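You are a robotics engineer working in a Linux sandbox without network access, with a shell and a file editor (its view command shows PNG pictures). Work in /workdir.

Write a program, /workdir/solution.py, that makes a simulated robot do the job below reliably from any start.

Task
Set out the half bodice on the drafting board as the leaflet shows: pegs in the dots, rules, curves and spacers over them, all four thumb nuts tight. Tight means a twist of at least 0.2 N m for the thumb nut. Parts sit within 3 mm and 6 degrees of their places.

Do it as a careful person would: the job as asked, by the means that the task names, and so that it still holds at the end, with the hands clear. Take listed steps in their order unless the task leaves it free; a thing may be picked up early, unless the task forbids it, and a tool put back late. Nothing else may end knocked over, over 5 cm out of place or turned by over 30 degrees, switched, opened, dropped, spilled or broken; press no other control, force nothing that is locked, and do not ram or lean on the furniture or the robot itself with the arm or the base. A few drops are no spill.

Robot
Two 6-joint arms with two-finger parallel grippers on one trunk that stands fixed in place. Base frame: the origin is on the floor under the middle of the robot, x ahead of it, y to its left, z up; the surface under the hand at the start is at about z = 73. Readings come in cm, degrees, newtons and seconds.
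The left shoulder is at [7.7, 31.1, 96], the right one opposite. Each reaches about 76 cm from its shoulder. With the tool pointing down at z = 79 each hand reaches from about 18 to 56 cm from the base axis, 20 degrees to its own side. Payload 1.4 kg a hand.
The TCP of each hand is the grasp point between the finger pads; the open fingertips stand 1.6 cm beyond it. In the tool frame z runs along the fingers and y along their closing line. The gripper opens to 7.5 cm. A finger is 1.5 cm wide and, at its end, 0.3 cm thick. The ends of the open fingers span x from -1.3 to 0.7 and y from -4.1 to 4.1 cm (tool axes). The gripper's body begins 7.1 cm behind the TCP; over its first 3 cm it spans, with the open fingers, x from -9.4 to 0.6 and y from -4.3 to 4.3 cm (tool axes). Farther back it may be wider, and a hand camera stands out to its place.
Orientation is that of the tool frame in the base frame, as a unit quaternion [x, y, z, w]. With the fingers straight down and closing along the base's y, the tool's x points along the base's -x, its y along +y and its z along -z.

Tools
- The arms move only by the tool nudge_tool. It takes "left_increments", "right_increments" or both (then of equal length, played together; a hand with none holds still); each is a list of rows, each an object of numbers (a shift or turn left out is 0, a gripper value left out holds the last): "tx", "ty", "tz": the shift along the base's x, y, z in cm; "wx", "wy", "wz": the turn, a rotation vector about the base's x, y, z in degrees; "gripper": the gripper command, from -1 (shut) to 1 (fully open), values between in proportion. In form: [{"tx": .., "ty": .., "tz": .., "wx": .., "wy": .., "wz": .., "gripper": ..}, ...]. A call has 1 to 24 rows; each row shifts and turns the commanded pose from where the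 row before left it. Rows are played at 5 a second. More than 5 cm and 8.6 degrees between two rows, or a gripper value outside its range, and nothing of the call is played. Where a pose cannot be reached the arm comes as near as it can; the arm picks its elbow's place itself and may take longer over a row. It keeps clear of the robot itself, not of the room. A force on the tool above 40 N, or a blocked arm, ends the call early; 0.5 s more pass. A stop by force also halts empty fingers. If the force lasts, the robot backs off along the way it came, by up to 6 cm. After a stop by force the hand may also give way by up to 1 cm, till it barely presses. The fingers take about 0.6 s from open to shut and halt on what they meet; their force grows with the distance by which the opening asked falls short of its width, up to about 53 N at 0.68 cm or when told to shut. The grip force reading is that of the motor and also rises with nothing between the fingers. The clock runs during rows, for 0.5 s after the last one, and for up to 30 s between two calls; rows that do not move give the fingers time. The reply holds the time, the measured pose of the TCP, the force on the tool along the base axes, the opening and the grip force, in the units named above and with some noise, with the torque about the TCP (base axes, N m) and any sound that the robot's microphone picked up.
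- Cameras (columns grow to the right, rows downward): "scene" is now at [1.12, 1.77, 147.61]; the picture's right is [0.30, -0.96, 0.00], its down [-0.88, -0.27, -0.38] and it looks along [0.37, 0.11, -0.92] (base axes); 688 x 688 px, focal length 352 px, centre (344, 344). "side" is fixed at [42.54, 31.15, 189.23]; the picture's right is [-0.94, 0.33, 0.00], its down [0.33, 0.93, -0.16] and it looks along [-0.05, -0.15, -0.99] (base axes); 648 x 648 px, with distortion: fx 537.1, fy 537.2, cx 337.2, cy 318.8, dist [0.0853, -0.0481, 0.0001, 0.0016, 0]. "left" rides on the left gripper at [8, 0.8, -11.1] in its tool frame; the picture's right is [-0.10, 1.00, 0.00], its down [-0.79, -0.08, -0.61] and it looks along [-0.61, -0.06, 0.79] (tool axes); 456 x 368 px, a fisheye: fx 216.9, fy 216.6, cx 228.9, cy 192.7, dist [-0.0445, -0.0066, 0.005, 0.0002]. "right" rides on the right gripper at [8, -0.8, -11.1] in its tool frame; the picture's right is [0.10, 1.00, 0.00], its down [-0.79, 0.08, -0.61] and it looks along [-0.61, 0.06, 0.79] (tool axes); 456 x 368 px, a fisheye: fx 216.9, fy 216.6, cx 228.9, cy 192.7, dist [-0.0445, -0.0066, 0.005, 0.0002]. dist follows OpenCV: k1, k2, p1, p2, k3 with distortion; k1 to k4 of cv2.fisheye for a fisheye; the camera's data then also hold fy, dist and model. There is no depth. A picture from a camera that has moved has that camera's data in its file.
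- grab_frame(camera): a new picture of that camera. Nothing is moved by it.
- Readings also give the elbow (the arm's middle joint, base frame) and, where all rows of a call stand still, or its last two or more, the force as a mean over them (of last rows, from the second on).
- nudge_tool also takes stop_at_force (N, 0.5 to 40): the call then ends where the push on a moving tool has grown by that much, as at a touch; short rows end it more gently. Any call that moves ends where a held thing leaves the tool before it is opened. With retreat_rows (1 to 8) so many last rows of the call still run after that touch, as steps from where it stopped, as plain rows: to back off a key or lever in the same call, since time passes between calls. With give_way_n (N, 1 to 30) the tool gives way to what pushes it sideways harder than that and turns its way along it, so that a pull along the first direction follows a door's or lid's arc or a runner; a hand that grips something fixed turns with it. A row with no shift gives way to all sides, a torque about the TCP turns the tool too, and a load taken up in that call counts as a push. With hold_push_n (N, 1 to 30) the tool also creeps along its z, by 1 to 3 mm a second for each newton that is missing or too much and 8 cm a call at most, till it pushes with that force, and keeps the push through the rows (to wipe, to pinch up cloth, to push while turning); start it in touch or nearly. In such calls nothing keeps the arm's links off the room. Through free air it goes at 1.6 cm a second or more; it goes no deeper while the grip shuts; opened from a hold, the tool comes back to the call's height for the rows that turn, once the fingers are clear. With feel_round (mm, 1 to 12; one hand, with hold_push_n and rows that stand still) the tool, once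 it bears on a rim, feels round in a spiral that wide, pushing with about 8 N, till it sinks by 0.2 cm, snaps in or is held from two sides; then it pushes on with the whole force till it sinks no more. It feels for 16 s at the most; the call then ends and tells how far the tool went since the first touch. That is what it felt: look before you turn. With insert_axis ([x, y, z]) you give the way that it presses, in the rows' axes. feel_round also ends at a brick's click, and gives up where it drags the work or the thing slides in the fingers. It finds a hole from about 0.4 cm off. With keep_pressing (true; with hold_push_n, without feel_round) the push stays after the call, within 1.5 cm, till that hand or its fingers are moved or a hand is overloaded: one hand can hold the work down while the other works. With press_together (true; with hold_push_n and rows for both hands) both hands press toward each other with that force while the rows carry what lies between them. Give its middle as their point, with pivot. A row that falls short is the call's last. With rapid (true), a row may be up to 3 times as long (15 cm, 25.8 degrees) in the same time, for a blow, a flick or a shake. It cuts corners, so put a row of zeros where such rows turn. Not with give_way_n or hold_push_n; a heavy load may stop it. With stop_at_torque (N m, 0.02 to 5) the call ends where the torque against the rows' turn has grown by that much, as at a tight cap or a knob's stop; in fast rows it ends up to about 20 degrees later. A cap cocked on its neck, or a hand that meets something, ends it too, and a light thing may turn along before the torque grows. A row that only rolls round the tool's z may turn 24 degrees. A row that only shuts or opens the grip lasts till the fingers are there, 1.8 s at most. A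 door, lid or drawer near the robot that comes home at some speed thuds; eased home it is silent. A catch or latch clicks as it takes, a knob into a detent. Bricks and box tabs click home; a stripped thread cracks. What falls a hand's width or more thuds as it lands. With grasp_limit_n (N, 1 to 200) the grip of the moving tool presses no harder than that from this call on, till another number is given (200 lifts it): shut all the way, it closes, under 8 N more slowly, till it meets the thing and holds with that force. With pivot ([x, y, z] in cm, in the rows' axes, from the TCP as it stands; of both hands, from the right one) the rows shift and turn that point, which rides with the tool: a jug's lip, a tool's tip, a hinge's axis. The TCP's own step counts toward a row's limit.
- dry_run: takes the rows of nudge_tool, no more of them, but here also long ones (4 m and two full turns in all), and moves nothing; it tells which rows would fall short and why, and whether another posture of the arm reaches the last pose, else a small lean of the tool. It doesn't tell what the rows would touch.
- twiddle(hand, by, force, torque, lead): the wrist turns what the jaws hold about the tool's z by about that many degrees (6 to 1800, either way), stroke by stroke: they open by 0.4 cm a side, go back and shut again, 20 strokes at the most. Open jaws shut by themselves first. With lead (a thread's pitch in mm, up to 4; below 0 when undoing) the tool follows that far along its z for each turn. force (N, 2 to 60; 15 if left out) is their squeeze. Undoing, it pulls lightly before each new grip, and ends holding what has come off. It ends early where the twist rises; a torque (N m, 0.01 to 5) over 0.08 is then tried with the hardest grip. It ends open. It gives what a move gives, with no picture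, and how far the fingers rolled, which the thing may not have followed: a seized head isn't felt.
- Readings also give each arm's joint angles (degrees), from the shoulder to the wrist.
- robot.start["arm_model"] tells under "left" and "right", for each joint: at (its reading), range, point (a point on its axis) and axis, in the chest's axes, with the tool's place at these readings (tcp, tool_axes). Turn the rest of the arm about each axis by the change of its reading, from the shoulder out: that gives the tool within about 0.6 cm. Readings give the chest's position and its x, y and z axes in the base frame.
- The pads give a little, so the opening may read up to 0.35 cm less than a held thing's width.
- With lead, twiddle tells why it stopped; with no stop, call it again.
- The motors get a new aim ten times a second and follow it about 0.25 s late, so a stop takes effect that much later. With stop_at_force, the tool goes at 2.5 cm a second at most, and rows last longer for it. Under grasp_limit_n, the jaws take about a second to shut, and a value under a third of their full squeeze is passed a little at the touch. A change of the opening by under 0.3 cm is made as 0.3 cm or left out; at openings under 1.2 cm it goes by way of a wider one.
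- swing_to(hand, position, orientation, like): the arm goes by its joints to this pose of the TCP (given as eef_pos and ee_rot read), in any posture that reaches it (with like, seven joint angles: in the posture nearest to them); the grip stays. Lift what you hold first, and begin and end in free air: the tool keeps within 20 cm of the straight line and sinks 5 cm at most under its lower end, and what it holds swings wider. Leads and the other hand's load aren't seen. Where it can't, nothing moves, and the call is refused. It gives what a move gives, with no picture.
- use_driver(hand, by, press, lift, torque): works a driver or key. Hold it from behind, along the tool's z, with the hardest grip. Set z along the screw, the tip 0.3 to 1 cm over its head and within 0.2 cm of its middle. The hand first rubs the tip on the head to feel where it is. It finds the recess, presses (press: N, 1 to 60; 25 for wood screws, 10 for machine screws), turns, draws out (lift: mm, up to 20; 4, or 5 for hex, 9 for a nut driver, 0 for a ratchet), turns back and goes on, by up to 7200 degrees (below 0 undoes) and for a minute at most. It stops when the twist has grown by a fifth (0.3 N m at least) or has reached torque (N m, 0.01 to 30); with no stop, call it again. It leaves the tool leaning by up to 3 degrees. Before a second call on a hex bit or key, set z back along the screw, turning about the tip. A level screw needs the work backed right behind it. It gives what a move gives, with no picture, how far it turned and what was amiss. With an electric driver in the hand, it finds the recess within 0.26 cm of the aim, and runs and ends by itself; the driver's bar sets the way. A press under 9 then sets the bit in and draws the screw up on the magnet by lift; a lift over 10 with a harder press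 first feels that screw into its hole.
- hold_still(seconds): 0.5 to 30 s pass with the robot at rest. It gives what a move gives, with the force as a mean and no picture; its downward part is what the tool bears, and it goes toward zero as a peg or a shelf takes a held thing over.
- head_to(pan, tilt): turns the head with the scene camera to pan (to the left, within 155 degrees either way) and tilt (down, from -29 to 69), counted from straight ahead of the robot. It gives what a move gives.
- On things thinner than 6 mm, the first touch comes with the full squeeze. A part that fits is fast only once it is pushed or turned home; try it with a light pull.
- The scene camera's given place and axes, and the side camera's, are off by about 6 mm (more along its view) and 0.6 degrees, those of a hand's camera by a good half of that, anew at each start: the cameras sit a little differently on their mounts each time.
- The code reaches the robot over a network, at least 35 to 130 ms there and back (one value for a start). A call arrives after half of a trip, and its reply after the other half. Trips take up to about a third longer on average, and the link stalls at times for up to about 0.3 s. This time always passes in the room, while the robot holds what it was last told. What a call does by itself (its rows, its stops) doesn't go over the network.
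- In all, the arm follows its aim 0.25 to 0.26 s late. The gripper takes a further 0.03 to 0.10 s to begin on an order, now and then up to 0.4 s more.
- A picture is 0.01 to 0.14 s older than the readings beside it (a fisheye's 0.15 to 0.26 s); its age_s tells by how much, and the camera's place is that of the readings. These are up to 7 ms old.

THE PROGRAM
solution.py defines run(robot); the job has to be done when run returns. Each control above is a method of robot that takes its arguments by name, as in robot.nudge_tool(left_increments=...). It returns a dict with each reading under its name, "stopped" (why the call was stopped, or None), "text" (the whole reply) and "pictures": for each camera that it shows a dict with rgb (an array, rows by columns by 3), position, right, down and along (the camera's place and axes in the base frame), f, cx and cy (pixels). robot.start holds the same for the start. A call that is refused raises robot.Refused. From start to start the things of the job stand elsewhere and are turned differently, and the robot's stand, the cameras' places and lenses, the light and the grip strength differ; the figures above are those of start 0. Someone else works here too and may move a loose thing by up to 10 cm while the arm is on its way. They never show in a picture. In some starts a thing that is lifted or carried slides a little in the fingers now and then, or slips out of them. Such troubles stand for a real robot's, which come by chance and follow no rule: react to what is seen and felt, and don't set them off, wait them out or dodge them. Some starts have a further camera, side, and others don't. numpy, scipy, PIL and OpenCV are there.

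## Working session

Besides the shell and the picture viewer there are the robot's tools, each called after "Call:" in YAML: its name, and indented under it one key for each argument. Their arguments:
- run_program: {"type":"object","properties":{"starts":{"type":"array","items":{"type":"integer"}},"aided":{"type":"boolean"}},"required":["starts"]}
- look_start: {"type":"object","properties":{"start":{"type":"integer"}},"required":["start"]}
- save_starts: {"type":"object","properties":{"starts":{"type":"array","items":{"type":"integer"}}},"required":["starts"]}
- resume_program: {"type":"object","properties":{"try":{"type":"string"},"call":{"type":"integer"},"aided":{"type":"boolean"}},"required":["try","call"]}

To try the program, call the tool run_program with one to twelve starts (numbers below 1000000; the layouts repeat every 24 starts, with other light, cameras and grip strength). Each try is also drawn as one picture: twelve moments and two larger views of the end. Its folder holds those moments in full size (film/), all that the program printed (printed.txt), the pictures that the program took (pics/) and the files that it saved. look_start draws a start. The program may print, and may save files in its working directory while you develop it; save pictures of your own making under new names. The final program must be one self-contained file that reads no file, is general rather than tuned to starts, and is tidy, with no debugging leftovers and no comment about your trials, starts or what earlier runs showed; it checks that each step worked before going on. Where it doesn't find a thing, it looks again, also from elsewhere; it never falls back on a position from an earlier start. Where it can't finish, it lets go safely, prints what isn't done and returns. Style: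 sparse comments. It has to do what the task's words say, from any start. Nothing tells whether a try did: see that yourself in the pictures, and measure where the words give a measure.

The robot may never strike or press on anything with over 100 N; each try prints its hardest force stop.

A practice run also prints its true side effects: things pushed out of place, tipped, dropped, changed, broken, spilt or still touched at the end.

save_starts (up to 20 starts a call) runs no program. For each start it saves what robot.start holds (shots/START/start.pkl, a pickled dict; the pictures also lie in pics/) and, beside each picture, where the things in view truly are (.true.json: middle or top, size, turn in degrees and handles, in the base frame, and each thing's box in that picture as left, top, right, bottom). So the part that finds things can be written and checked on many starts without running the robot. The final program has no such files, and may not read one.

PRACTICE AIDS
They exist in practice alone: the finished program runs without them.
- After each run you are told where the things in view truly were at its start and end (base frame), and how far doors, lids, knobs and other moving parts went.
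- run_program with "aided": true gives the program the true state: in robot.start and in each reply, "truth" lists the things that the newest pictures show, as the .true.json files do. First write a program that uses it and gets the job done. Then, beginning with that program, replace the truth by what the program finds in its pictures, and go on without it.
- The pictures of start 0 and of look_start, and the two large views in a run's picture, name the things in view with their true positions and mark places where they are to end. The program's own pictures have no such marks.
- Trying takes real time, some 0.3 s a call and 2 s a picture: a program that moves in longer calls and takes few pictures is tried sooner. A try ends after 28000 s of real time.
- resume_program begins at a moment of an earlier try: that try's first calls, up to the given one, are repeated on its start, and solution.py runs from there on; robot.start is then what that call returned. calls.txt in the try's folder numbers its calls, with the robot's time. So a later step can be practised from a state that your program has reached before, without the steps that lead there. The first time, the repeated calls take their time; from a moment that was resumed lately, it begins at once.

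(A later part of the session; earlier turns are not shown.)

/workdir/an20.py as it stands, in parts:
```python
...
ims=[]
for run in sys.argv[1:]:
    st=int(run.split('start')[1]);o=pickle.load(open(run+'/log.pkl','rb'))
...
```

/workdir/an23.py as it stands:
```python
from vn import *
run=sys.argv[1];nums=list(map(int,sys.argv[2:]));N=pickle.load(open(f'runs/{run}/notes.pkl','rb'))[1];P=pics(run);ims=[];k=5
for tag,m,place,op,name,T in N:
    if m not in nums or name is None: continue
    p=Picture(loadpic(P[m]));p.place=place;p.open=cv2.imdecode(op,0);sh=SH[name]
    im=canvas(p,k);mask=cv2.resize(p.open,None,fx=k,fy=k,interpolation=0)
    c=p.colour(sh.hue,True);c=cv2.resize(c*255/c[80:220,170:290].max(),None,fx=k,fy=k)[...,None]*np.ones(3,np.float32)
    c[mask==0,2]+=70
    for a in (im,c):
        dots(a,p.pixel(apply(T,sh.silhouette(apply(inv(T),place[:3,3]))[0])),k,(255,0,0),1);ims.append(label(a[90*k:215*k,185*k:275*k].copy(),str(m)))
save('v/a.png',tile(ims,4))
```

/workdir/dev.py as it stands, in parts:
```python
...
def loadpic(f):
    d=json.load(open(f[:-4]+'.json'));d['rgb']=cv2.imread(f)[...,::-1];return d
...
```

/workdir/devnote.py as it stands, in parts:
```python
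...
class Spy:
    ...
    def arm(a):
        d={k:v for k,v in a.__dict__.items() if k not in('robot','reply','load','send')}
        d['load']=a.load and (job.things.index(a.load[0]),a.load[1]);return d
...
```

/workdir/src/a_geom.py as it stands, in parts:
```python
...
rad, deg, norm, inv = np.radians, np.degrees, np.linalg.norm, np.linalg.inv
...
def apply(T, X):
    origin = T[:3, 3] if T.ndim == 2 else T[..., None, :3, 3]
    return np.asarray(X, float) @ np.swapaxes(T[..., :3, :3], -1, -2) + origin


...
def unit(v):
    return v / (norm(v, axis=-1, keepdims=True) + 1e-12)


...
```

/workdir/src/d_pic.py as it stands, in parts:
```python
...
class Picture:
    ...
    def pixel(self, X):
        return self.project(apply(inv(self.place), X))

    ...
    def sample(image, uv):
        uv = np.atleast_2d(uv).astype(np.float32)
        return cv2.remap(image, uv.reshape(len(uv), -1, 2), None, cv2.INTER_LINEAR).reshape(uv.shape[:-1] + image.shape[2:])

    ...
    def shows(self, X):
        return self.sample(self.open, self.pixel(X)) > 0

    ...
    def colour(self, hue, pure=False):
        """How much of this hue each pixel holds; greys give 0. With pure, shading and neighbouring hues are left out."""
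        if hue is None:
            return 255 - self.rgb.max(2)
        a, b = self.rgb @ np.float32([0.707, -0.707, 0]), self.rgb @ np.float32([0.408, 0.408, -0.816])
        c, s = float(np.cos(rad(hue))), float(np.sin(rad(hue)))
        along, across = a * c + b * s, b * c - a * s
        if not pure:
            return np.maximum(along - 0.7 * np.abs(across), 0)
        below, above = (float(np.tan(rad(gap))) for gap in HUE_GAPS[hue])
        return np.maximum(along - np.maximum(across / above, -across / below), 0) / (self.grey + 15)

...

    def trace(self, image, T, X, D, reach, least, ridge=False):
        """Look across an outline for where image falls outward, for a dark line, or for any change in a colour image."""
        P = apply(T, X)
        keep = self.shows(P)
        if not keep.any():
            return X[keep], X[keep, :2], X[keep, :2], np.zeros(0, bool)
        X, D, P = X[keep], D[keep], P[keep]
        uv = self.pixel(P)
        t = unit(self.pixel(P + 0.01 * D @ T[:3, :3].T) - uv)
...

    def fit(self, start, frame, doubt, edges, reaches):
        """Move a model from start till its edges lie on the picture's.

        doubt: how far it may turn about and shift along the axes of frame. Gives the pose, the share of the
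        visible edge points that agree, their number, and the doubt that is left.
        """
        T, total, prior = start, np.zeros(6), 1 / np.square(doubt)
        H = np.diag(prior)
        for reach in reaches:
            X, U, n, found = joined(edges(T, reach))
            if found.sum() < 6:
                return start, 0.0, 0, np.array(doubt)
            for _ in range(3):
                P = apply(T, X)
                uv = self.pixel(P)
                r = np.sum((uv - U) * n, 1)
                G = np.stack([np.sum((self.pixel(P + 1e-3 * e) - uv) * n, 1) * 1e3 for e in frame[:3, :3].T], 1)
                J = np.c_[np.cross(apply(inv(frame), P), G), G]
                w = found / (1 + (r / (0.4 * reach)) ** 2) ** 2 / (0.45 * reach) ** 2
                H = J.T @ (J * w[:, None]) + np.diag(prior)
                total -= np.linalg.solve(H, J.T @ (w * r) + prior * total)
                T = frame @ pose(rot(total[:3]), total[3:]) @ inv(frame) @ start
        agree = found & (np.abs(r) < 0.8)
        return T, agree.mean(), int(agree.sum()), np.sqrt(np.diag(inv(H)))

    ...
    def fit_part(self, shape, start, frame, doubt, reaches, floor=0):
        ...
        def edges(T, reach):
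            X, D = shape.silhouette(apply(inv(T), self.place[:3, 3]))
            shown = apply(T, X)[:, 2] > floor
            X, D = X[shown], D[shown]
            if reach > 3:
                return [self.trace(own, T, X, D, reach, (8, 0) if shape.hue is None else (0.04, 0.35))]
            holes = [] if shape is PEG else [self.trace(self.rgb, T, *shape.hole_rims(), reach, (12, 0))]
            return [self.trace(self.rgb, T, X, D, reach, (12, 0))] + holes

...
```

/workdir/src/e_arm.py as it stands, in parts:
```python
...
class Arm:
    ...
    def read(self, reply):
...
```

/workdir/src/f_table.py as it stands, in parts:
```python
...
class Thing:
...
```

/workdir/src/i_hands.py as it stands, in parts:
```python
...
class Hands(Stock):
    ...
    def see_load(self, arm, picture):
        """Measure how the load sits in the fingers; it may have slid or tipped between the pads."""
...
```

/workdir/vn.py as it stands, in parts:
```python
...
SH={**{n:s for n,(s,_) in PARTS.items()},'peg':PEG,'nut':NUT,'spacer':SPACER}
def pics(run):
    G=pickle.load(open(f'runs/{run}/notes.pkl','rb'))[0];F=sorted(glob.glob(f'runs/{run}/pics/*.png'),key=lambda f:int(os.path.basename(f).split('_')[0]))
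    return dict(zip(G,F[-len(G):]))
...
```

```bash
cd /workdir; awk '/^c104/,/^c112/' runs/019_start0/notes.txt | cut -c1-170; grep ' held \| down \| dip ' runs/019_start0/notes.txt | awk '/^c13[0-9]|^c19|^c20|^c21[89]|^c22[0-2]|^c23[0-4]/' | cut -c1-170;  python3 an23.py 019_start0 $(grep ' held ' runs/019_start0/notes.txt | sed 's/.*#\([0-9]*\).*/\1/' | awk 'NR==1||NR==2||NR==20||NR==36')
```

```text
c104 t256 grip peg off [ 1.23 -0.36  0.89] width 0.66
c109 t265 held #109 peg 0.74 28.00 [0] moved [-0.27  0.02 -0.03] [ 0.07  0.75 -0.  ]
c109 t265 board #109  1.00 230 moved [-0.24  0.53 -0.62]
c109 t265 aim step [-5.11 -0.13  0.  ] miss 27.26 over 5.85
c111 t267 held #111 peg 0.76 25.13 [4] moved [-8.23  0.56  0.03] [-0.14  0.58 -0.  ]
c111 t267 board #111  1.00 204 moved [-0.04  1.36 -0.67]
c111 t267 aim step [ 2.04 -0.47  0.  ] miss 10.13 over 0.42
c114 t271 held #114 peg 0.68 22.22 [3] moved [ 8.1  -0.44 -0.14] [-0.02  0.43 -0.  ]
c114 t271 board #114  1.00 200 moved [-0.11  0.91 -0.44]
c114 t271 aim step [-1.85  0.03  0.  ] miss 9.19 over 0.54
c117 t274 held #117 peg 0.76 25.13 [4] moved [-8.15  0.53 -0.02] [-0.16 -0.11 -0.  ]
c117 t274 board #117  0.99 206 moved [-0.34  0.96 -0.4 ]
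c117 t274 aim step [ 1.53 -0.27  0.  ] miss 7.54 over 0.57
c120 t277 held #120 peg 0.58 22.00 [0] moved [ 0.05 -0.   -0.04] [-0.14  0.13  0.  ]
c120 t277 board #120  0.98 206 moved [-0.12  0.88 -0.46]
c120 t277 aim step [-0.07 -0.28  0.  ] miss 1.10 over 0.60
c128 t288 held #128 peg 0.68 22.22 [6] moved [ 0.62 -0.16 -0.06] [-0.15 -6.17  0.01]
c128 t288 board #128  0.99 199 moved [ 0.18  0.91 -0.64]
c128 t288 aim step [-0.8   0.08 -0.  ] miss 3.94 over 0.51
c133 t295 held #133 peg 0.71 27.00 [0] moved [-0.63  0.16  0.03] [-0.2  -0.34 -0.  ]
c133 t295 board #133  1.00 204 moved [-0.39  1.23 -0.64]
c133 t295 aim step [ 0.29 -0.11  0.  ] miss 1.46 over 0.52
c135 t298 dip 0.09 [ 0.27 -0.4 ] [-4.9, 0.3, 5.9]
c137 t299 held #137 peg 0.76 25.13 [6] moved [-0.72  0.16 -0.04] [-0.11 -5.67  0.01]
c137 t299 board #137  0.98 212 moved [ 0.15  1.23 -0.77]
c137 t299 aim step [-3.03 -0.09  0.  ] miss 15.44 over 2.16
c139 t302 held #139 peg 0.71 27.00 [0] moved [ 0.54 -0.09 -0.07] [-0.08 -0.28  0.  ]
c139 t302 board #139  1.00 200 moved [-0.27  0.87 -0.39]
c139 t302 aim step [-0.24 -0.11  0.  ] miss 1.14 over 0.38
c143 t307 held #143 peg 0.68 26.00 [0] moved [ 0.61 -0.11 -0.07] [-0.11 -0.26  0.  ]
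c143 t307 board #143  0.99 197 moved [ 0.31  0.64 -0.37]
c143 t307 aim step [-0.13  0.13 -0.  ] miss 0.75 over 0.35
c156 t326 held #156 peg 0.74 24.16 [4] moved [-8.28  0.46  0.02] [ 0.01  0.22 -0.  ]
c156 t326 board #156  1.00 204 moved [ 0.13  1.07 -0.67]
c156 t326 aim step [ 2.27 -0.19  0.  ] miss 9.63 over 0.41
c159 t329 held #159 peg 0.76 29.00 [0] moved [ 0.08  0.03 -0.08] [-0.05  0.31 -0.  ]
c159 t329 board #159  0.99 204 moved [-0.44  0.96 -0.24]
c159 t329 aim step [ 0.12 -0.26  0.  ] miss 1.10 over 0.53
c164 t336 held #164 peg 0.74 28.00 [0] moved [0.03 0.05 0.04] [-0.1  -0.08 -0.  ]
c164 t336 board #164  1.00 205 moved [-0.    0.99 -0.4 ]
c164 t336 aim step [-0.11 -0.02  0.  ] miss 0.47 over 0.53
c166 t339 dip 0.07 [-0.39 -0.06] [-4.1, 0.6, 5.1]
c168 t341 held #168 peg 0.71 23.19 [1] moved [ 5.74 -0.16 -0.14] [ 0.02 -0.16  0.  ]
c168 t341 board #168  1.00 217 moved [-0.14  0.9  -0.58]
c168 t341 aim step [-3.92  0.05 -0.  ] miss 17.79 over 2.63
c170 t343 held #170 peg 0.76 25.13 [1] moved [ 3.17 -0.46  0.01] [-0.16 -0.    0.  ]
c170 t343 board #170  0.99 199 moved [ 0.26  0.8  -0.06]
c170 t343 aim step [-0.95  0.11 -0.  ] miss 4.14 over 0.59
c178 t354 held #178 peg 0.82 31.00 [0] moved [-0.92  0.23 -0.01] [-0.02  0.15 -0.  ]
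c178 t354 board #178  1.00 201 moved [-0.22  1.01 -0.16]
c178 t354 aim step [ 0.35 -0.15  0.  ] miss 1.59 over 0.70
c184 t362 held #184 peg 0.74 28.00 [0] moved [-1.33  0.15  0.08] [-0.06 -0.26 -0.  ]
c184 t362 board #184  0.99 198 moved [-0.18  0.77 -0.21]
c184 t362 aim step [ 0.05  0.2  -0.  ] miss 0.76 over 0.68
c188 t367 held #188 peg 0.71 27.00 [0] moved [-1.05  0.12 -0.01] [-0.02  0.21 -0.  ]
c188 t367 board #188  1.00 202 moved [ 0.16  0.65 -0.21]
c188 t367 aim step [-0.06  0.02 -0.  ] miss 0.28 over 0.67
c191 t372 dip 0.10 [-0.27  0.04] [-5.8, -0.2, 6.8]
c193 t373 held #193 peg 0.76 29.00 [0] moved [-0.44  0.2   0.01] [-0.01  0.07 -0.  ]
c193 t373 board #193  0.99 210 moved [-0.48  1.11 -0.62]
c193 t373 aim step [-3.37 -0.14  0.  ] miss 15.34 over 2.49
c195 t375 held #195 peg 0.71 27.00 [0] moved [ 0.04  0.1  -0.02] [-0.08 -0.35 -0.  ]
c195 t375 board #195  0.99 199 moved [-0.42  1.02 -0.14]
c195 t375 aim step [-0.96 -0.15  0.  ] miss 4.21 over 0.62
c199 t380 held #199 peg 0.87 33.00 [0] moved [-0.24  0.04 -0.12] [-0.06  0.54  0.  ]
c199 t380 board #199  1.00 201 moved [ 0.08  0.81 -0.09]
c199 t380 aim step [ 0.07  0.12 -0.  ] miss 0.54 over 0.71
c201 t383 dip 0.68 [3.37 0.36] [-4.8, 0.6, 2.2]
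c202 t385 down 0.65 [ 1.44 -0.29] [ 0.2  -0.53 -0.02] [-5.8, -0.8, 11.1]
c204 t387 held #204 peg 0.84 32.00 [0] moved [-0.69  0.12  0.13] [-0.07 -0.52 -0.  ]
c204 t387 board #204  1.00 207 moved [-0.47  0.51 -0.28]
c204 t387 aim step [-2.08  0.25 -0.  ] miss 9.48 over 2.33
c206 t389 held #206 peg 0.71 27.00 [0] moved [-1.36  0.17  0.04] [ 0.   -0.01 -0.  ]
c206 t389 board #206  0.99 201 moved [-0.14  0.58 -0.11]
c206 t389 aim step [-0.17  0.08 -0.  ] miss 0.78 over 0.65
c212 t397 held #212 peg 0.82 31.00 [0] moved [-1.35  0.19  0.13] [ 0.02 -0.58 -0.  ]
c212 t397 board #212  0.98 197 moved [ 0.01  1.11 -0.43]
c212 t397 aim step [-0.16 -0.18  0.  ] miss 0.96 over 0.68
c216 t402 held #216 peg 0.87 33.00 [0] moved [-0.76  0.14 -0.02] [-0.06  0.12 -0.  ]
c216 t402 board #216  1.00 201 moved [ 0.29  0.69 -0.07]
c216 t402 aim step [-0.06  0.09 -0.  ] miss 0.41 over 0.70
c218 t405 dip 0.45 [3.64 0.1 ] [-3.4, 0.7, 1.9]
c219 t407 down 0.66 [ 1.22 -0.71] [ 0.16 -0.6  -0.11] [-7.4, -0.1, 7.3]
c220 t408 down 0.63 [ 1.59 -0.7 ] [ 0.09 -0.66 -0.1 ] [-5.2, -0.7, 10.2]
c222 t410 held #222 peg 0.74 28.00 [0] moved [ 0.2   0.17 -0.09] [-0.01  0.46 -0.  ]
c222 t410 board #222  1.00 209 moved [-0.41  0.78 -0.73]
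c222 t410 aim step [-2.19 -0.44  0.  ] miss 10.06 over 2.40
c224 t412 held #224 peg 0.74 28.00 [0] moved [-0.6   0.1   0.03] [-0.07 -0.31 -0.  ]
c224 t412 board #224  0.99 200 moved [ 0.34  0.83 -0.34]
c224 t412 aim step [-0.13 -0.43  0.  ] miss 1.69 over 0.80
c227 t415 held #227 peg 0.79 30.00 [0] moved [-0.81  0.08  0.12] [-0.05 -0.75 -0.  ]
c227 t415 board #227  1.00 202 moved [ 0.29  0.56 -0.22]
c227 t415 aim step [-0.07  0.13 -0.  ] miss 0.55 over 0.81
c230 t420 dip 0.71 [ 4.89 -0.3 ] [-1.1, 0.6, 3.1]
c231 t421 down 0.57 [1.76 0.42] [ 0.34 -0.04  0.05] [1.1, -0.6, 13.3]
c232 t423 down 0.55 [2.09 0.41] [ 0.34 -0.19  0.05] [0.1, 0.3, 14.2]
c234 t425 held #234 peg 0.82 31.00 [0] moved [ 1.26 -0.18 -0.16] [-0.08  0.38  0.  ]
c234 t425 board #234  1.00 208 moved [-0.23  0.77 -0.55]
c234 t425 aim step [-1.94  0.07 -0.  ] miss 8.71 over 2.31
c236 t427 held #236 peg 0.79 26.10 [4] moved [-6.94  0.55 -0.13] [ 0.02  0.12 -0.  ]
c236 t427 board #236  1.00 203 moved [-0.46  0.88 -0.27]
c236 t427 aim step [ 1.94 -0.23  0.  ] miss 8.46 over 0.53
c239 t430 held #239 peg 0.71 27.00 [0] moved [-0.01 -0.04 -0.06] [-0.01  0.16  0.  ]
c239 t430 board #239  1.00 206 moved [-0.01  0.69 -0.18]
c239 t430 aim step [ 0.68 -0.23  0.  ] miss 3.01 over 0.73
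c242 t434 held #242 peg 0.66 25.00 [0] moved [-1.07  0.03  0.16] [-0.06 -0.23  0.  ]
c242 t434 board #242  1.00 208 moved [-0.05  0.75 -0.31]
c242 t434 aim step [ 0.07  0.   -0.  ] miss 0.29 over 0.65
c245 t438 dip 0.11 [0.49 0.  ] [-5.4, 0.9, 6.8]
c247 t440 held #247 peg 0.71 27.00 [0] moved [ 0.03  0.03 -0.01] [ 0.03 -0.06 -0.  ]
c247 t440 board #247  0.99 218 moved [-0.12  0.99 -0.57]
c247 t440 aim step [-3.94 -0.05  0.  ] miss 17.86 over 2.45
c249 t442 held #249 peg 0.68 26.00 [0] moved [-0.22 -0.03  0.  ] [-0.02 -0.05  0.  ]
c249 t442 board #249  1.00 201 moved [-0.01  0.92 -0.22]
c249 t442 aim step [-0.23 -0.39  0.  ] miss 1.79 over 0.58
c257 t453 held #257 peg 0.74 28.00 [0] moved [ 0.07 -0.   -0.07] [-0.09  0.17  0.  ]
c257 t453 board #257  1.00 204 moved [ 0.16  0.86 -0.21]
c257 t453 aim step [-0.02 -0.03  0.  ] miss 0.14 over 0.52
c259 t456 dip 0.09 [-0.19 -0.16] [-3.5, 0.1, 6.4]
c261 t458 held #261 peg 0.74 24.16 [1] moved [ 3.65 -0.27 -0.05] [-0.07  0.28  0.  ]
c261 t458 board #261  0.99 213 moved [-0.1   0.88 -0.54]
c261 t458 EXC Traceback (most recent call last):
  File "solution.py", line 1511, in run
    for place in STEPS[sum(t.placed for t in j.things):]: j.set_out(place)
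                                                          ~~~~~~~~~^^^^^^^
  File "solution.py", line 1448, in set_out
    if self.bring(place):
       ~~~~~~~~~~^^^^^^^
  File "solution.py", line 1437, in bring
    self.seat(leg, thing, place.mouths)
    ~~~~~~~~~^^^^^^^^^^^^^^^^^^^^^^^^^^
  File "solution.py", line 1393, in seat
    raise Trouble(f"the {thing.name} does not go on")
<run_path>.Trouble: the peg does not go on

c261 t458 CHECKPOINT
c133 t295 held #133 peg 0.71 27.00 [0] moved [-0.63  0.16  0.03] [-0.2  -0.34 -0.  ]
c135 t298 dip 0.09 [ 0.27 -0.4 ] [-4.9, 0.3, 5.9]
c137 t299 held #137 peg 0.76 25.13 [6] moved [-0.72  0.16 -0.04] [-0.11 -5.67  0.01]
c139 t302 held #139 peg 0.71 27.00 [0] moved [ 0.54 -0.09 -0.07] [-0.08 -0.28  0.  ]
c191 t372 dip 0.10 [-0.27  0.04] [-5.8, -0.2, 6.8]
c193 t373 held #193 peg 0.76 29.00 [0] moved [-0.44  0.2   0.01] [-0.01  0.07 -0.  ]
c195 t375 held #195 peg 0.71 27.00 [0] moved [ 0.04  0.1  -0.02] [-0.08 -0.35 -0.  ]
c199 t380 held #199 peg 0.87 33.00 [0] moved [-0.24  0.04 -0.12] [-0.06  0.54  0.  ]
c201 t383 dip 0.68 [3.37 0.36] [-4.8, 0.6, 2.2]
c202 t385 down 0.65 [ 1.44 -0.29] [ 0.2  -0.53 -0.02] [-5.8, -0.8, 11.1]
c204 t387 held #204 peg 0.84 32.00 [0] moved [-0.69  0.12  0.13] [-0.07 -0.52 -0.  ]
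c206 t389 held #206 peg 0.71 27.00 [0] moved [-1.36  0.17  0.04] [ 0.   -0.01 -0.  ]
c218 t405 dip 0.45 [3.64 0.1 ] [-3.4, 0.7, 1.9]
c219 t407 down 0.66 [ 1.22 -0.71] [ 0.16 -0.6  -0.11] [-7.4, -0.1, 7.3]
c220 t408 down 0.63 [ 1.59 -0.7 ] [ 0.09 -0.66 -0.1 ] [-5.2, -0.7, 10.2]
c222 t410 held #222 peg 0.74 28.00 [0] moved [ 0.2   0.17 -0.09] [-0.01  0.46 -0.  ]
c230 t420 dip 0.71 [ 4.89 -0.3 ] [-1.1, 0.6, 3.1]
c231 t421 down 0.57 [1.76 0.42] [ 0.34 -0.04  0.05] [1.1, -0.6, 13.3]
c232 t423 down 0.55 [2.09 0.41] [ 0.34 -0.19  0.05] [0.1, 0.3, 14.2]
c234 t425 held #234 peg 0.82 31.00 [0] moved [ 1.26 -0.18 -0.16] [-0.08  0.38  0.  ]
```

View /workdir/v/a.png

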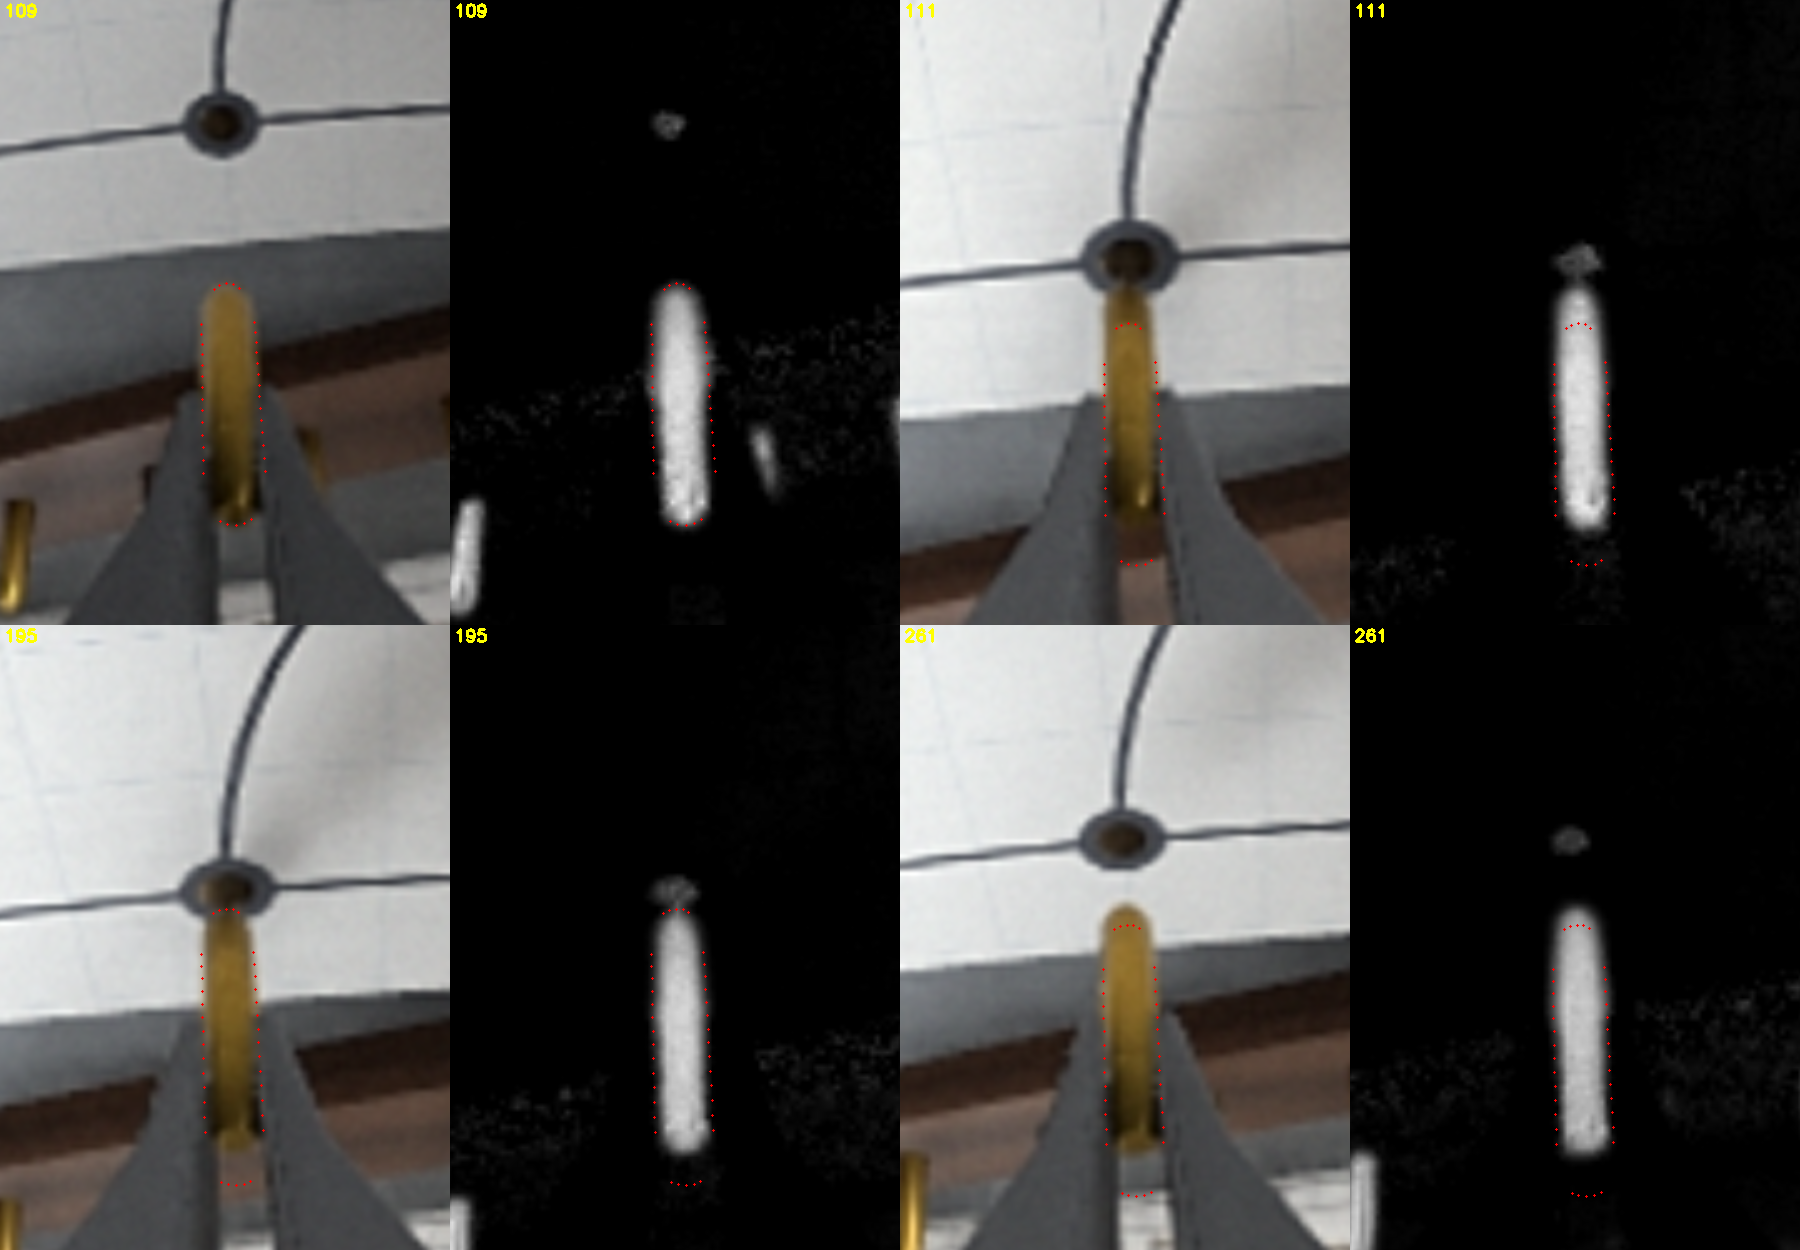

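```bash
cd /workdir && python3 - <<'E'
s=open('src/d_pic.py').read()
a=s.index("    def trace(self");b=s.index("    def fit(self")
s=s[:a]+'''    def trace(self, image, T, X, D, reach, least, ridge=False, own=None):
        """Look across an outline for where image falls outward, for a dark line, or for any change in a colour image.

        With own, only places count where that falls outward too.
        """
        P = apply(T, X)
        keep = self.shows(P)
        if not keep.any():
            return X[keep], X[keep, :2], X[keep, :2], np.zeros(0, bool)
        X, D, P = X[keep], D[keep], P[keep]
        uv = self.pixel(P)
        t = unit(self.pixel(P + 0.01 * D @ T[:3, :3].T) - uv)
        n = t[:, ::-1] * (-1, 1)
        s = np.arange(-reach - 3, reach + 3.01, 0.25)
        m = len(s) - 24

        def across(values):
            profile = sum(self.sample(values, (uv + k * t)[:, None] + s[:, None] * n[:, None]) for k in (-1, 0, 1)) / 3
            return lambda k: profile[:, 12 + k:12 + k + m]

        at = across(image)
        if ridge:
            high, low = np.minimum(at(-10), at(10)), (at(-2) + at(0) + at(2)) / 3
            score = at(-8) + at(8) - at(-2) - at(2)
        elif image.ndim == 3:
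            high, low = norm(at(-6) - at(6), axis=2), 0
            score = norm(at(-3) + at(-1) - at(1) - at(3), axis=2)
        else:
            high, low = at(-6), at(6)
            score = at(-4) + at(-2) - at(2) - at(4)
        good = high - low > least[0] + least[1] * np.maximum(high, low)
        if own is not None:
            at = across(own)
            good &= at(-8) > 1.3 * at(8) + 0.03
        good[:, 1:-1] &= (score[:, 1:-1] >= score[:, :-2]) & (score[:, 1:-1] >= score[:, 2:])
        good[:, [0, -1]] = False
        i, j = np.arange(len(X)), np.argmax(good * score / (1 + (s[12:-12] / reach) ** 2), 1).clip(1, m - 2)
        a, b, c = score[i, j - 1], score[i, j], score[i, j + 1]
        off = s[12 + j] + 0.25 * np.clip((a - c) / (2 * (a - 2 * b + c) - 1e-6), -0.5, 0.5)
        return X, uv + off[:, None] * n, n, good[i, j]

'''+s[b:]
s=s.replace("            return 255 - self.rgb.max(2)\n","            return 60 / (self.rgb.max(2) + 15)\n")
s=s.replace("reach, (8, 0) if shape.hue is None else (0.04, 0.35))]","reach, (0.04, 0.25))]")
s=s.replace("return [self.trace(self.rgb, T, X, D, reach, (12, 0))] + holes","return [self.trace(self.rgb, T, X, D, reach, (10, 0), own=own)] + holes")
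open('src/d_pic.py','w').write(s)
E
cat > an24.py <<'E'
from vn import *
def note(tag,p,thing,T,*a): print(m,*[('%.2f'%x if isinstance(x,float) else x) for x in a])
for run in sys.argv[1:]:
  N=pickle.load(open(f'runs/{run}/notes.pkl','rb'))[1];P=pics(run);ck=list(pickle.load(open(f'runs/{run}/cks.pkl','rb')).values())[-1];A=ck['arms'][0];arm=None
  for tag,m,place,op,name,T in N:
    if tag=='sight': arm=None
    if tag!='held': continue
    p=Picture(loadpic(P[m]));p.place=place;p.whole=p.open;tool=place@inv(A['mount'])
    if arm is None: arm=types.SimpleNamespace(gripped=inv(tool)@T,load=(Thing(name,SH[name]),None));print(run,'new')
    arm.tool=tool;Hands.see_load(None,arm,p)
E
sed -i 's/^from vn import \*/from vn import *\nimport dev/; s/^for run in sys.argv/dev.note=note\nfor run in sys.argv/' an24.py; python3 an24.py 019_start0 017_start0 | awk '{print $1,$2,$4,$6,$7,$8,$9,$10,$11,$12}' | paste - - | cut -c1-150
```

```text
019_start0 new        	109 0.74 [0] [ 0.01 -0.01 -0.01] [ 0.08 0.21
111 0.61 [0] [ 0.05 -0.26 -0. ] [-0.09 -0.45	114 0.68 [0] [-0.09 -0.09 -0.05] [0. 0.08 0. ]
117 0.66 [0] [ 0.06 -0.16 -0.05] [-0.06 0.02 0.	120 0.66 [0] [-0.42 -0.21 -0.02] [ 0.07 -0.18 -0.
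128 0.61 [0] [-0.16 -0.21 -0.07] [ 0.08 0.43 -0.	133 0.71 [0] [-0.11 -0.22 -0.06] [ 0.03 0.21 -0.
137 0.66 [0] [-0.64 -0.04 -0.06] [-0.01 0.73 0. ]	139 0.71 [0] [-0.21 -0.11 -0.07] [-0. 0.26 0. ]
143 0.79 [6] [ 1.41 -0.21 -0.09] [-0.03 -6.56 0.	156 0.61 [0] [ 0.57 -0.32 0.01] [-0.22 -0.75 0.
159 0.74 [5] [-1.95 0.1 0.01] [0.06 6.75 0. ]	164 0.71 [0] [-0.06 0.02 -0.04] [-0.01 -0.09 0. ]
168 0.74 [0] [-0.29 0.1 0.02] [-0.06 0.05 0. ]	170 0.74 [0] [-0.07 -0.06 -0.04] [-0.02 -0.12 0. ]
178 0.66 [0] [-0.51 -0.01 -0.04] [-0.02 0.57 0. ]	184 0.68 [0] [-0.5 0.02 -0.07] [-0.03 0.67 0. ]
188 0.71 [0] [-0.52 0.06 -0.08] [0.01 0.79 0. ]	193 0.74 [0] [-0.08 0.04 -0.01] [ 0.01 0.36 -0.
195 0.63 [0] [ 0.04 0.01 -0.03] [-0.06 -0.22 0.	199 0.63 [0] [-0.25 -0.04 -0.04] [-0.02 0.29 0. ]
204 0.74 [0] [-0.05 0.07 0. ] [-0.01 0.22 0.	206 0.74 [0] [-0.45 0.03 -0.09] [ 0.02 0.96 -0.
212 0.68 [0] [-0.45 0.06 -0.06] [0. 0.55 0. ]	216 0.68 [0] [-0.37 0.02 -0.05] [-0.02 0.51 0. ]
222 0.74 [0] [0.11 0.12 0.02] [ 0.01 0.05 -0.	224 0.68 [0] [-0.26 -0.01 -0.02] [-0.04 0.06 0. ]
227 0.63 [0] [-0.13 -0. -0.02] [-0.02 0.1 0. ]	234 0.71 [0] [ 0.24 -0.07 0.05] [-0. -1.06 -0.
236 0.58 [0] [-0.42 0.08 -0.03] [-0. 0.14 0. ]	239 0.55 [0] [-0.07 -0.01 0. ] [-0.01 -0.5 0.
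242 0.74 [6] [ 0.69 -0.04 -0.08] [ 0. -6.22	247 0.68 [0] [-0.01 0.32 -0.02] [ 0.06 -0.37 -0.
249 0.71 [0] [ 0.05 -0.15 -0.06] [-0.1 0.1 0.	257 0.74 [0] [-0.12 -0.06 -0.03] [-0.05 -0.29 0. ]
261 0.66 [0] [-0.21 0.09 -0.02] [ 0.04 0.05 -0.	017_start0 new        
110 0.82 [0] [ 0.26 0.13 -0. ] [ 0.04	112 0.68 [0] [-0.78 0.13 0.01] [ 0.02 -0.08 -0.
114 0.76 [0] [-0.45 0.1 -0.02] [ 0.04 0.13 -0.	017_start0 new        
132 0.58 [5] [-0.22 -0.4 0.01] [-0.12 6.09 -0.01] 	134 0.71 [1] [ 3.73 0.08 -0.06] [ 0.15 0.39
143 0.66 [0] [ 0.12 0.02 -0.03] [ 0.11 -0.33	146 0.71 [6] [-2.22 0.01 0.04] [ 0.01 -6.04 -0.
148 0.66 [0] [-0.05 0.01 -0.02] [ 0.03 -0.07 -0.	017_start0 new        
170 0.76 [0] [ 0.63 0.13 -0.03] [ 0.07 -0.07	172 0.74 [0] [ 0.75 0.14 -0.03] [ 0.08 -0.42
177 0.68 [0] [ 0.64 0.14 -0.04] [ 0.04 -0.24	181 0.76 [0] [ 0.72 0.12 -0.04] [ 0.11 -0.44
186 0.71 [0] [ 0.7 0.12 -0.03] [ 0.06 -0.5	
```

```bash
cd /workdir; ls; wc -l src/*.py; cat mk.sh; cat main.py; cat devnote.py; cat ck.py; cat ln.sh
```

```text
an1.py
an10.py
an11.py
an12.py
an13.py
an14.py
an15.py
an16.py
an17.py
an18.py
an19.py
an2.py
an20.py
an21.py
an22.py
an23.py
an24.py
an3.py
an4.py
an5.py
an6.py
an7.py
an8.py
an9.py
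blob.py
cam.py
ck.py
dev.py
devnote.py
exp1.py
exp10.py
exp11.py
exp12.py
exp2.py
exp3.py
exp4.py
exp5.py
exp6.py
exp7.py
exp8.py
exp9.py
kin.py
ln.sh
main.py
mk.sh
mont.py
pics
runs
shots
solution.py
src
start0
t1.py
tab.py
trk.py
v
vn.py
  127 src/a_geom.py
   71 src/b_kin.py
  129 src/c_parts.py
  232 src/d_pic.py
  182 src/e_arm.py
  261 src/f_table.py
  119 src/g_plan.py
  124 src/h_stock.py
  173 src/i_hands.py
   41 src/j_job.py
 1459 total
#!/bin/sh
cat src/*.py "$@" > solution.py
def run(robot):
    robot=Spy(robot)
    j=restore(Job,robot,BLOB) if 'BLOB' in globals() else Job(robot)
    try:
        if j.board is None: j.survey();checkpoint(j)
        if not hasattr(j,'empty_spots'): j.empty_spots=[]
        if not any(t.lifted for t in j.things): j.take_stock()
        for place in STEPS[sum(t.placed for t in j.things):]: j.set_out(place)
    except Exception: note('EXC',traceback.format_exc())
    keep(j)
import pickle,time,traceback,base64,zlib
np.set_printoptions(precision=2,suppress=True,linewidth=220)
NOTES=[];GRABS=[];OUT=open('notes.txt','w');CLOCK={'calls':0,'pics':0,'t':0,'truth':{}}
def note(tag,*a):
    a=list(a)
    if a and isinstance(a[0],Picture):
        p,thing,T=a[:3];NOTES.append((tag,p.number,p.place,cv2.imencode('.png',p.open)[1],thing and thing.name,None if T is None else T.copy()))
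        a=['#%d'%p.number,thing.name if thing else '']+a[3:]
    print('c%d t%d'%(CLOCK['calls'],CLOCK['t']),tag,*[('%.2f'%x if isinstance(x,(float,np.floating)) else x) for x in a],file=OUT,flush=True)
def truth_note(name):
    note('TRUTH',name,[(t['centre'],t['yaw'],t['tilt']) for t in CLOCK.get('last',[]) if name in t['name']])
class Spy:
    def __init__(s,r): s.r=r;s.start=r.start;s.Refused=r.Refused
    def __getattr__(s,n):
        f=getattr(s.r,n)
        def g(**k):
            r=f(**k);CLOCK['calls']+=1;CLOCK['t']=r.get('time_s',CLOCK['t'])
            if n=='grab_frame':
                CLOCK['pics']=CLOCK['calls'];GRABS.append(CLOCK['calls'])
                t=r.get('truth');CLOCK['last']=(t['things'] if isinstance(t,dict) else t) or []
            if r.get('stopped'):note('STOP',r['stopped'])
            for line in r.get('text','').split('\n'):
                if 'sound' in line.lower() or 'heard' in line.lower(): note('SOUND',line)
            if n=='twiddle': note('TW',[l for l in r['text'].split('\n') if not l.startswith(('left_','right_','chest','head'))])
            return r
        return g
_init=Picture.__init__
def _new(s,d): _init(s,d);s.number=CLOCK.get('pics',0)
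Picture.__init__=_new
SHAPES={**{n:s for n,(s,_) in PARTS.items()},'peg':PEG,'nut':NUT,'spacer':SPACER}
CKS={}
def checkpoint(job):
    import copy
    def arm(a):
        d={k:v for k,v in a.__dict__.items() if k not in('robot','reply','load','send')}
        d['load']=a.load and (job.things.index(a.load[0]),a.load[1]);return d
    CKS[CLOCK['calls']]=copy.deepcopy(dict(arms=[arm(a) for a in job.arms],things=[{k:v for k,v in t.__dict__.items() if k!='shape'} for t in job.things],
        job={k:v for k,v in job.__dict__.items() if k not in('robot','arms','things')}))
    note('CHECKPOINT')
def restore(cls,robot,blob):
    calls,d=pickle.loads(zlib.decompress(base64.b64decode(blob)));CLOCK['calls']=calls
    job=cls.__new__(cls);job.__dict__.update(d['job']);job.robot=robot;job.things=[];job.arms=[]
    for t in d['things']:
        x=Thing(t['name'],SHAPES[t['name']]);x.__dict__.update(t);job.things.append(x)
    for a in d['arms']:
        x=Arm.__new__(Arm);x.__dict__.update(a);x.robot=robot;x.reply=robot.start
        x.load=a['load'] and (job.things[a['load'][0]],a['load'][1]);job.arms.append(x)
    return job
def keep(job):
    checkpoint(job);pickle.dump(CKS,open('cks.pkl','wb'));pickle.dump((GRABS,NOTES),open('notes.pkl','wb'))
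import sys,pickle,zlib,base64
run,c=sys.argv[1],int(sys.argv[2]);d=pickle.load(open(f'runs/{run}/cks.pkl','rb'))[c]
open('blob.py','w').write('BLOB=%r\n'%base64.b64encode(zlib.compress(pickle.dumps((c,d)))).decode())
#!/bin/sh
# short log: ln.sh run
grep -v ' held \| board \|CHECK\| aim \| down \| stock ' runs/$1/notes.txt | cut -c1-170
```

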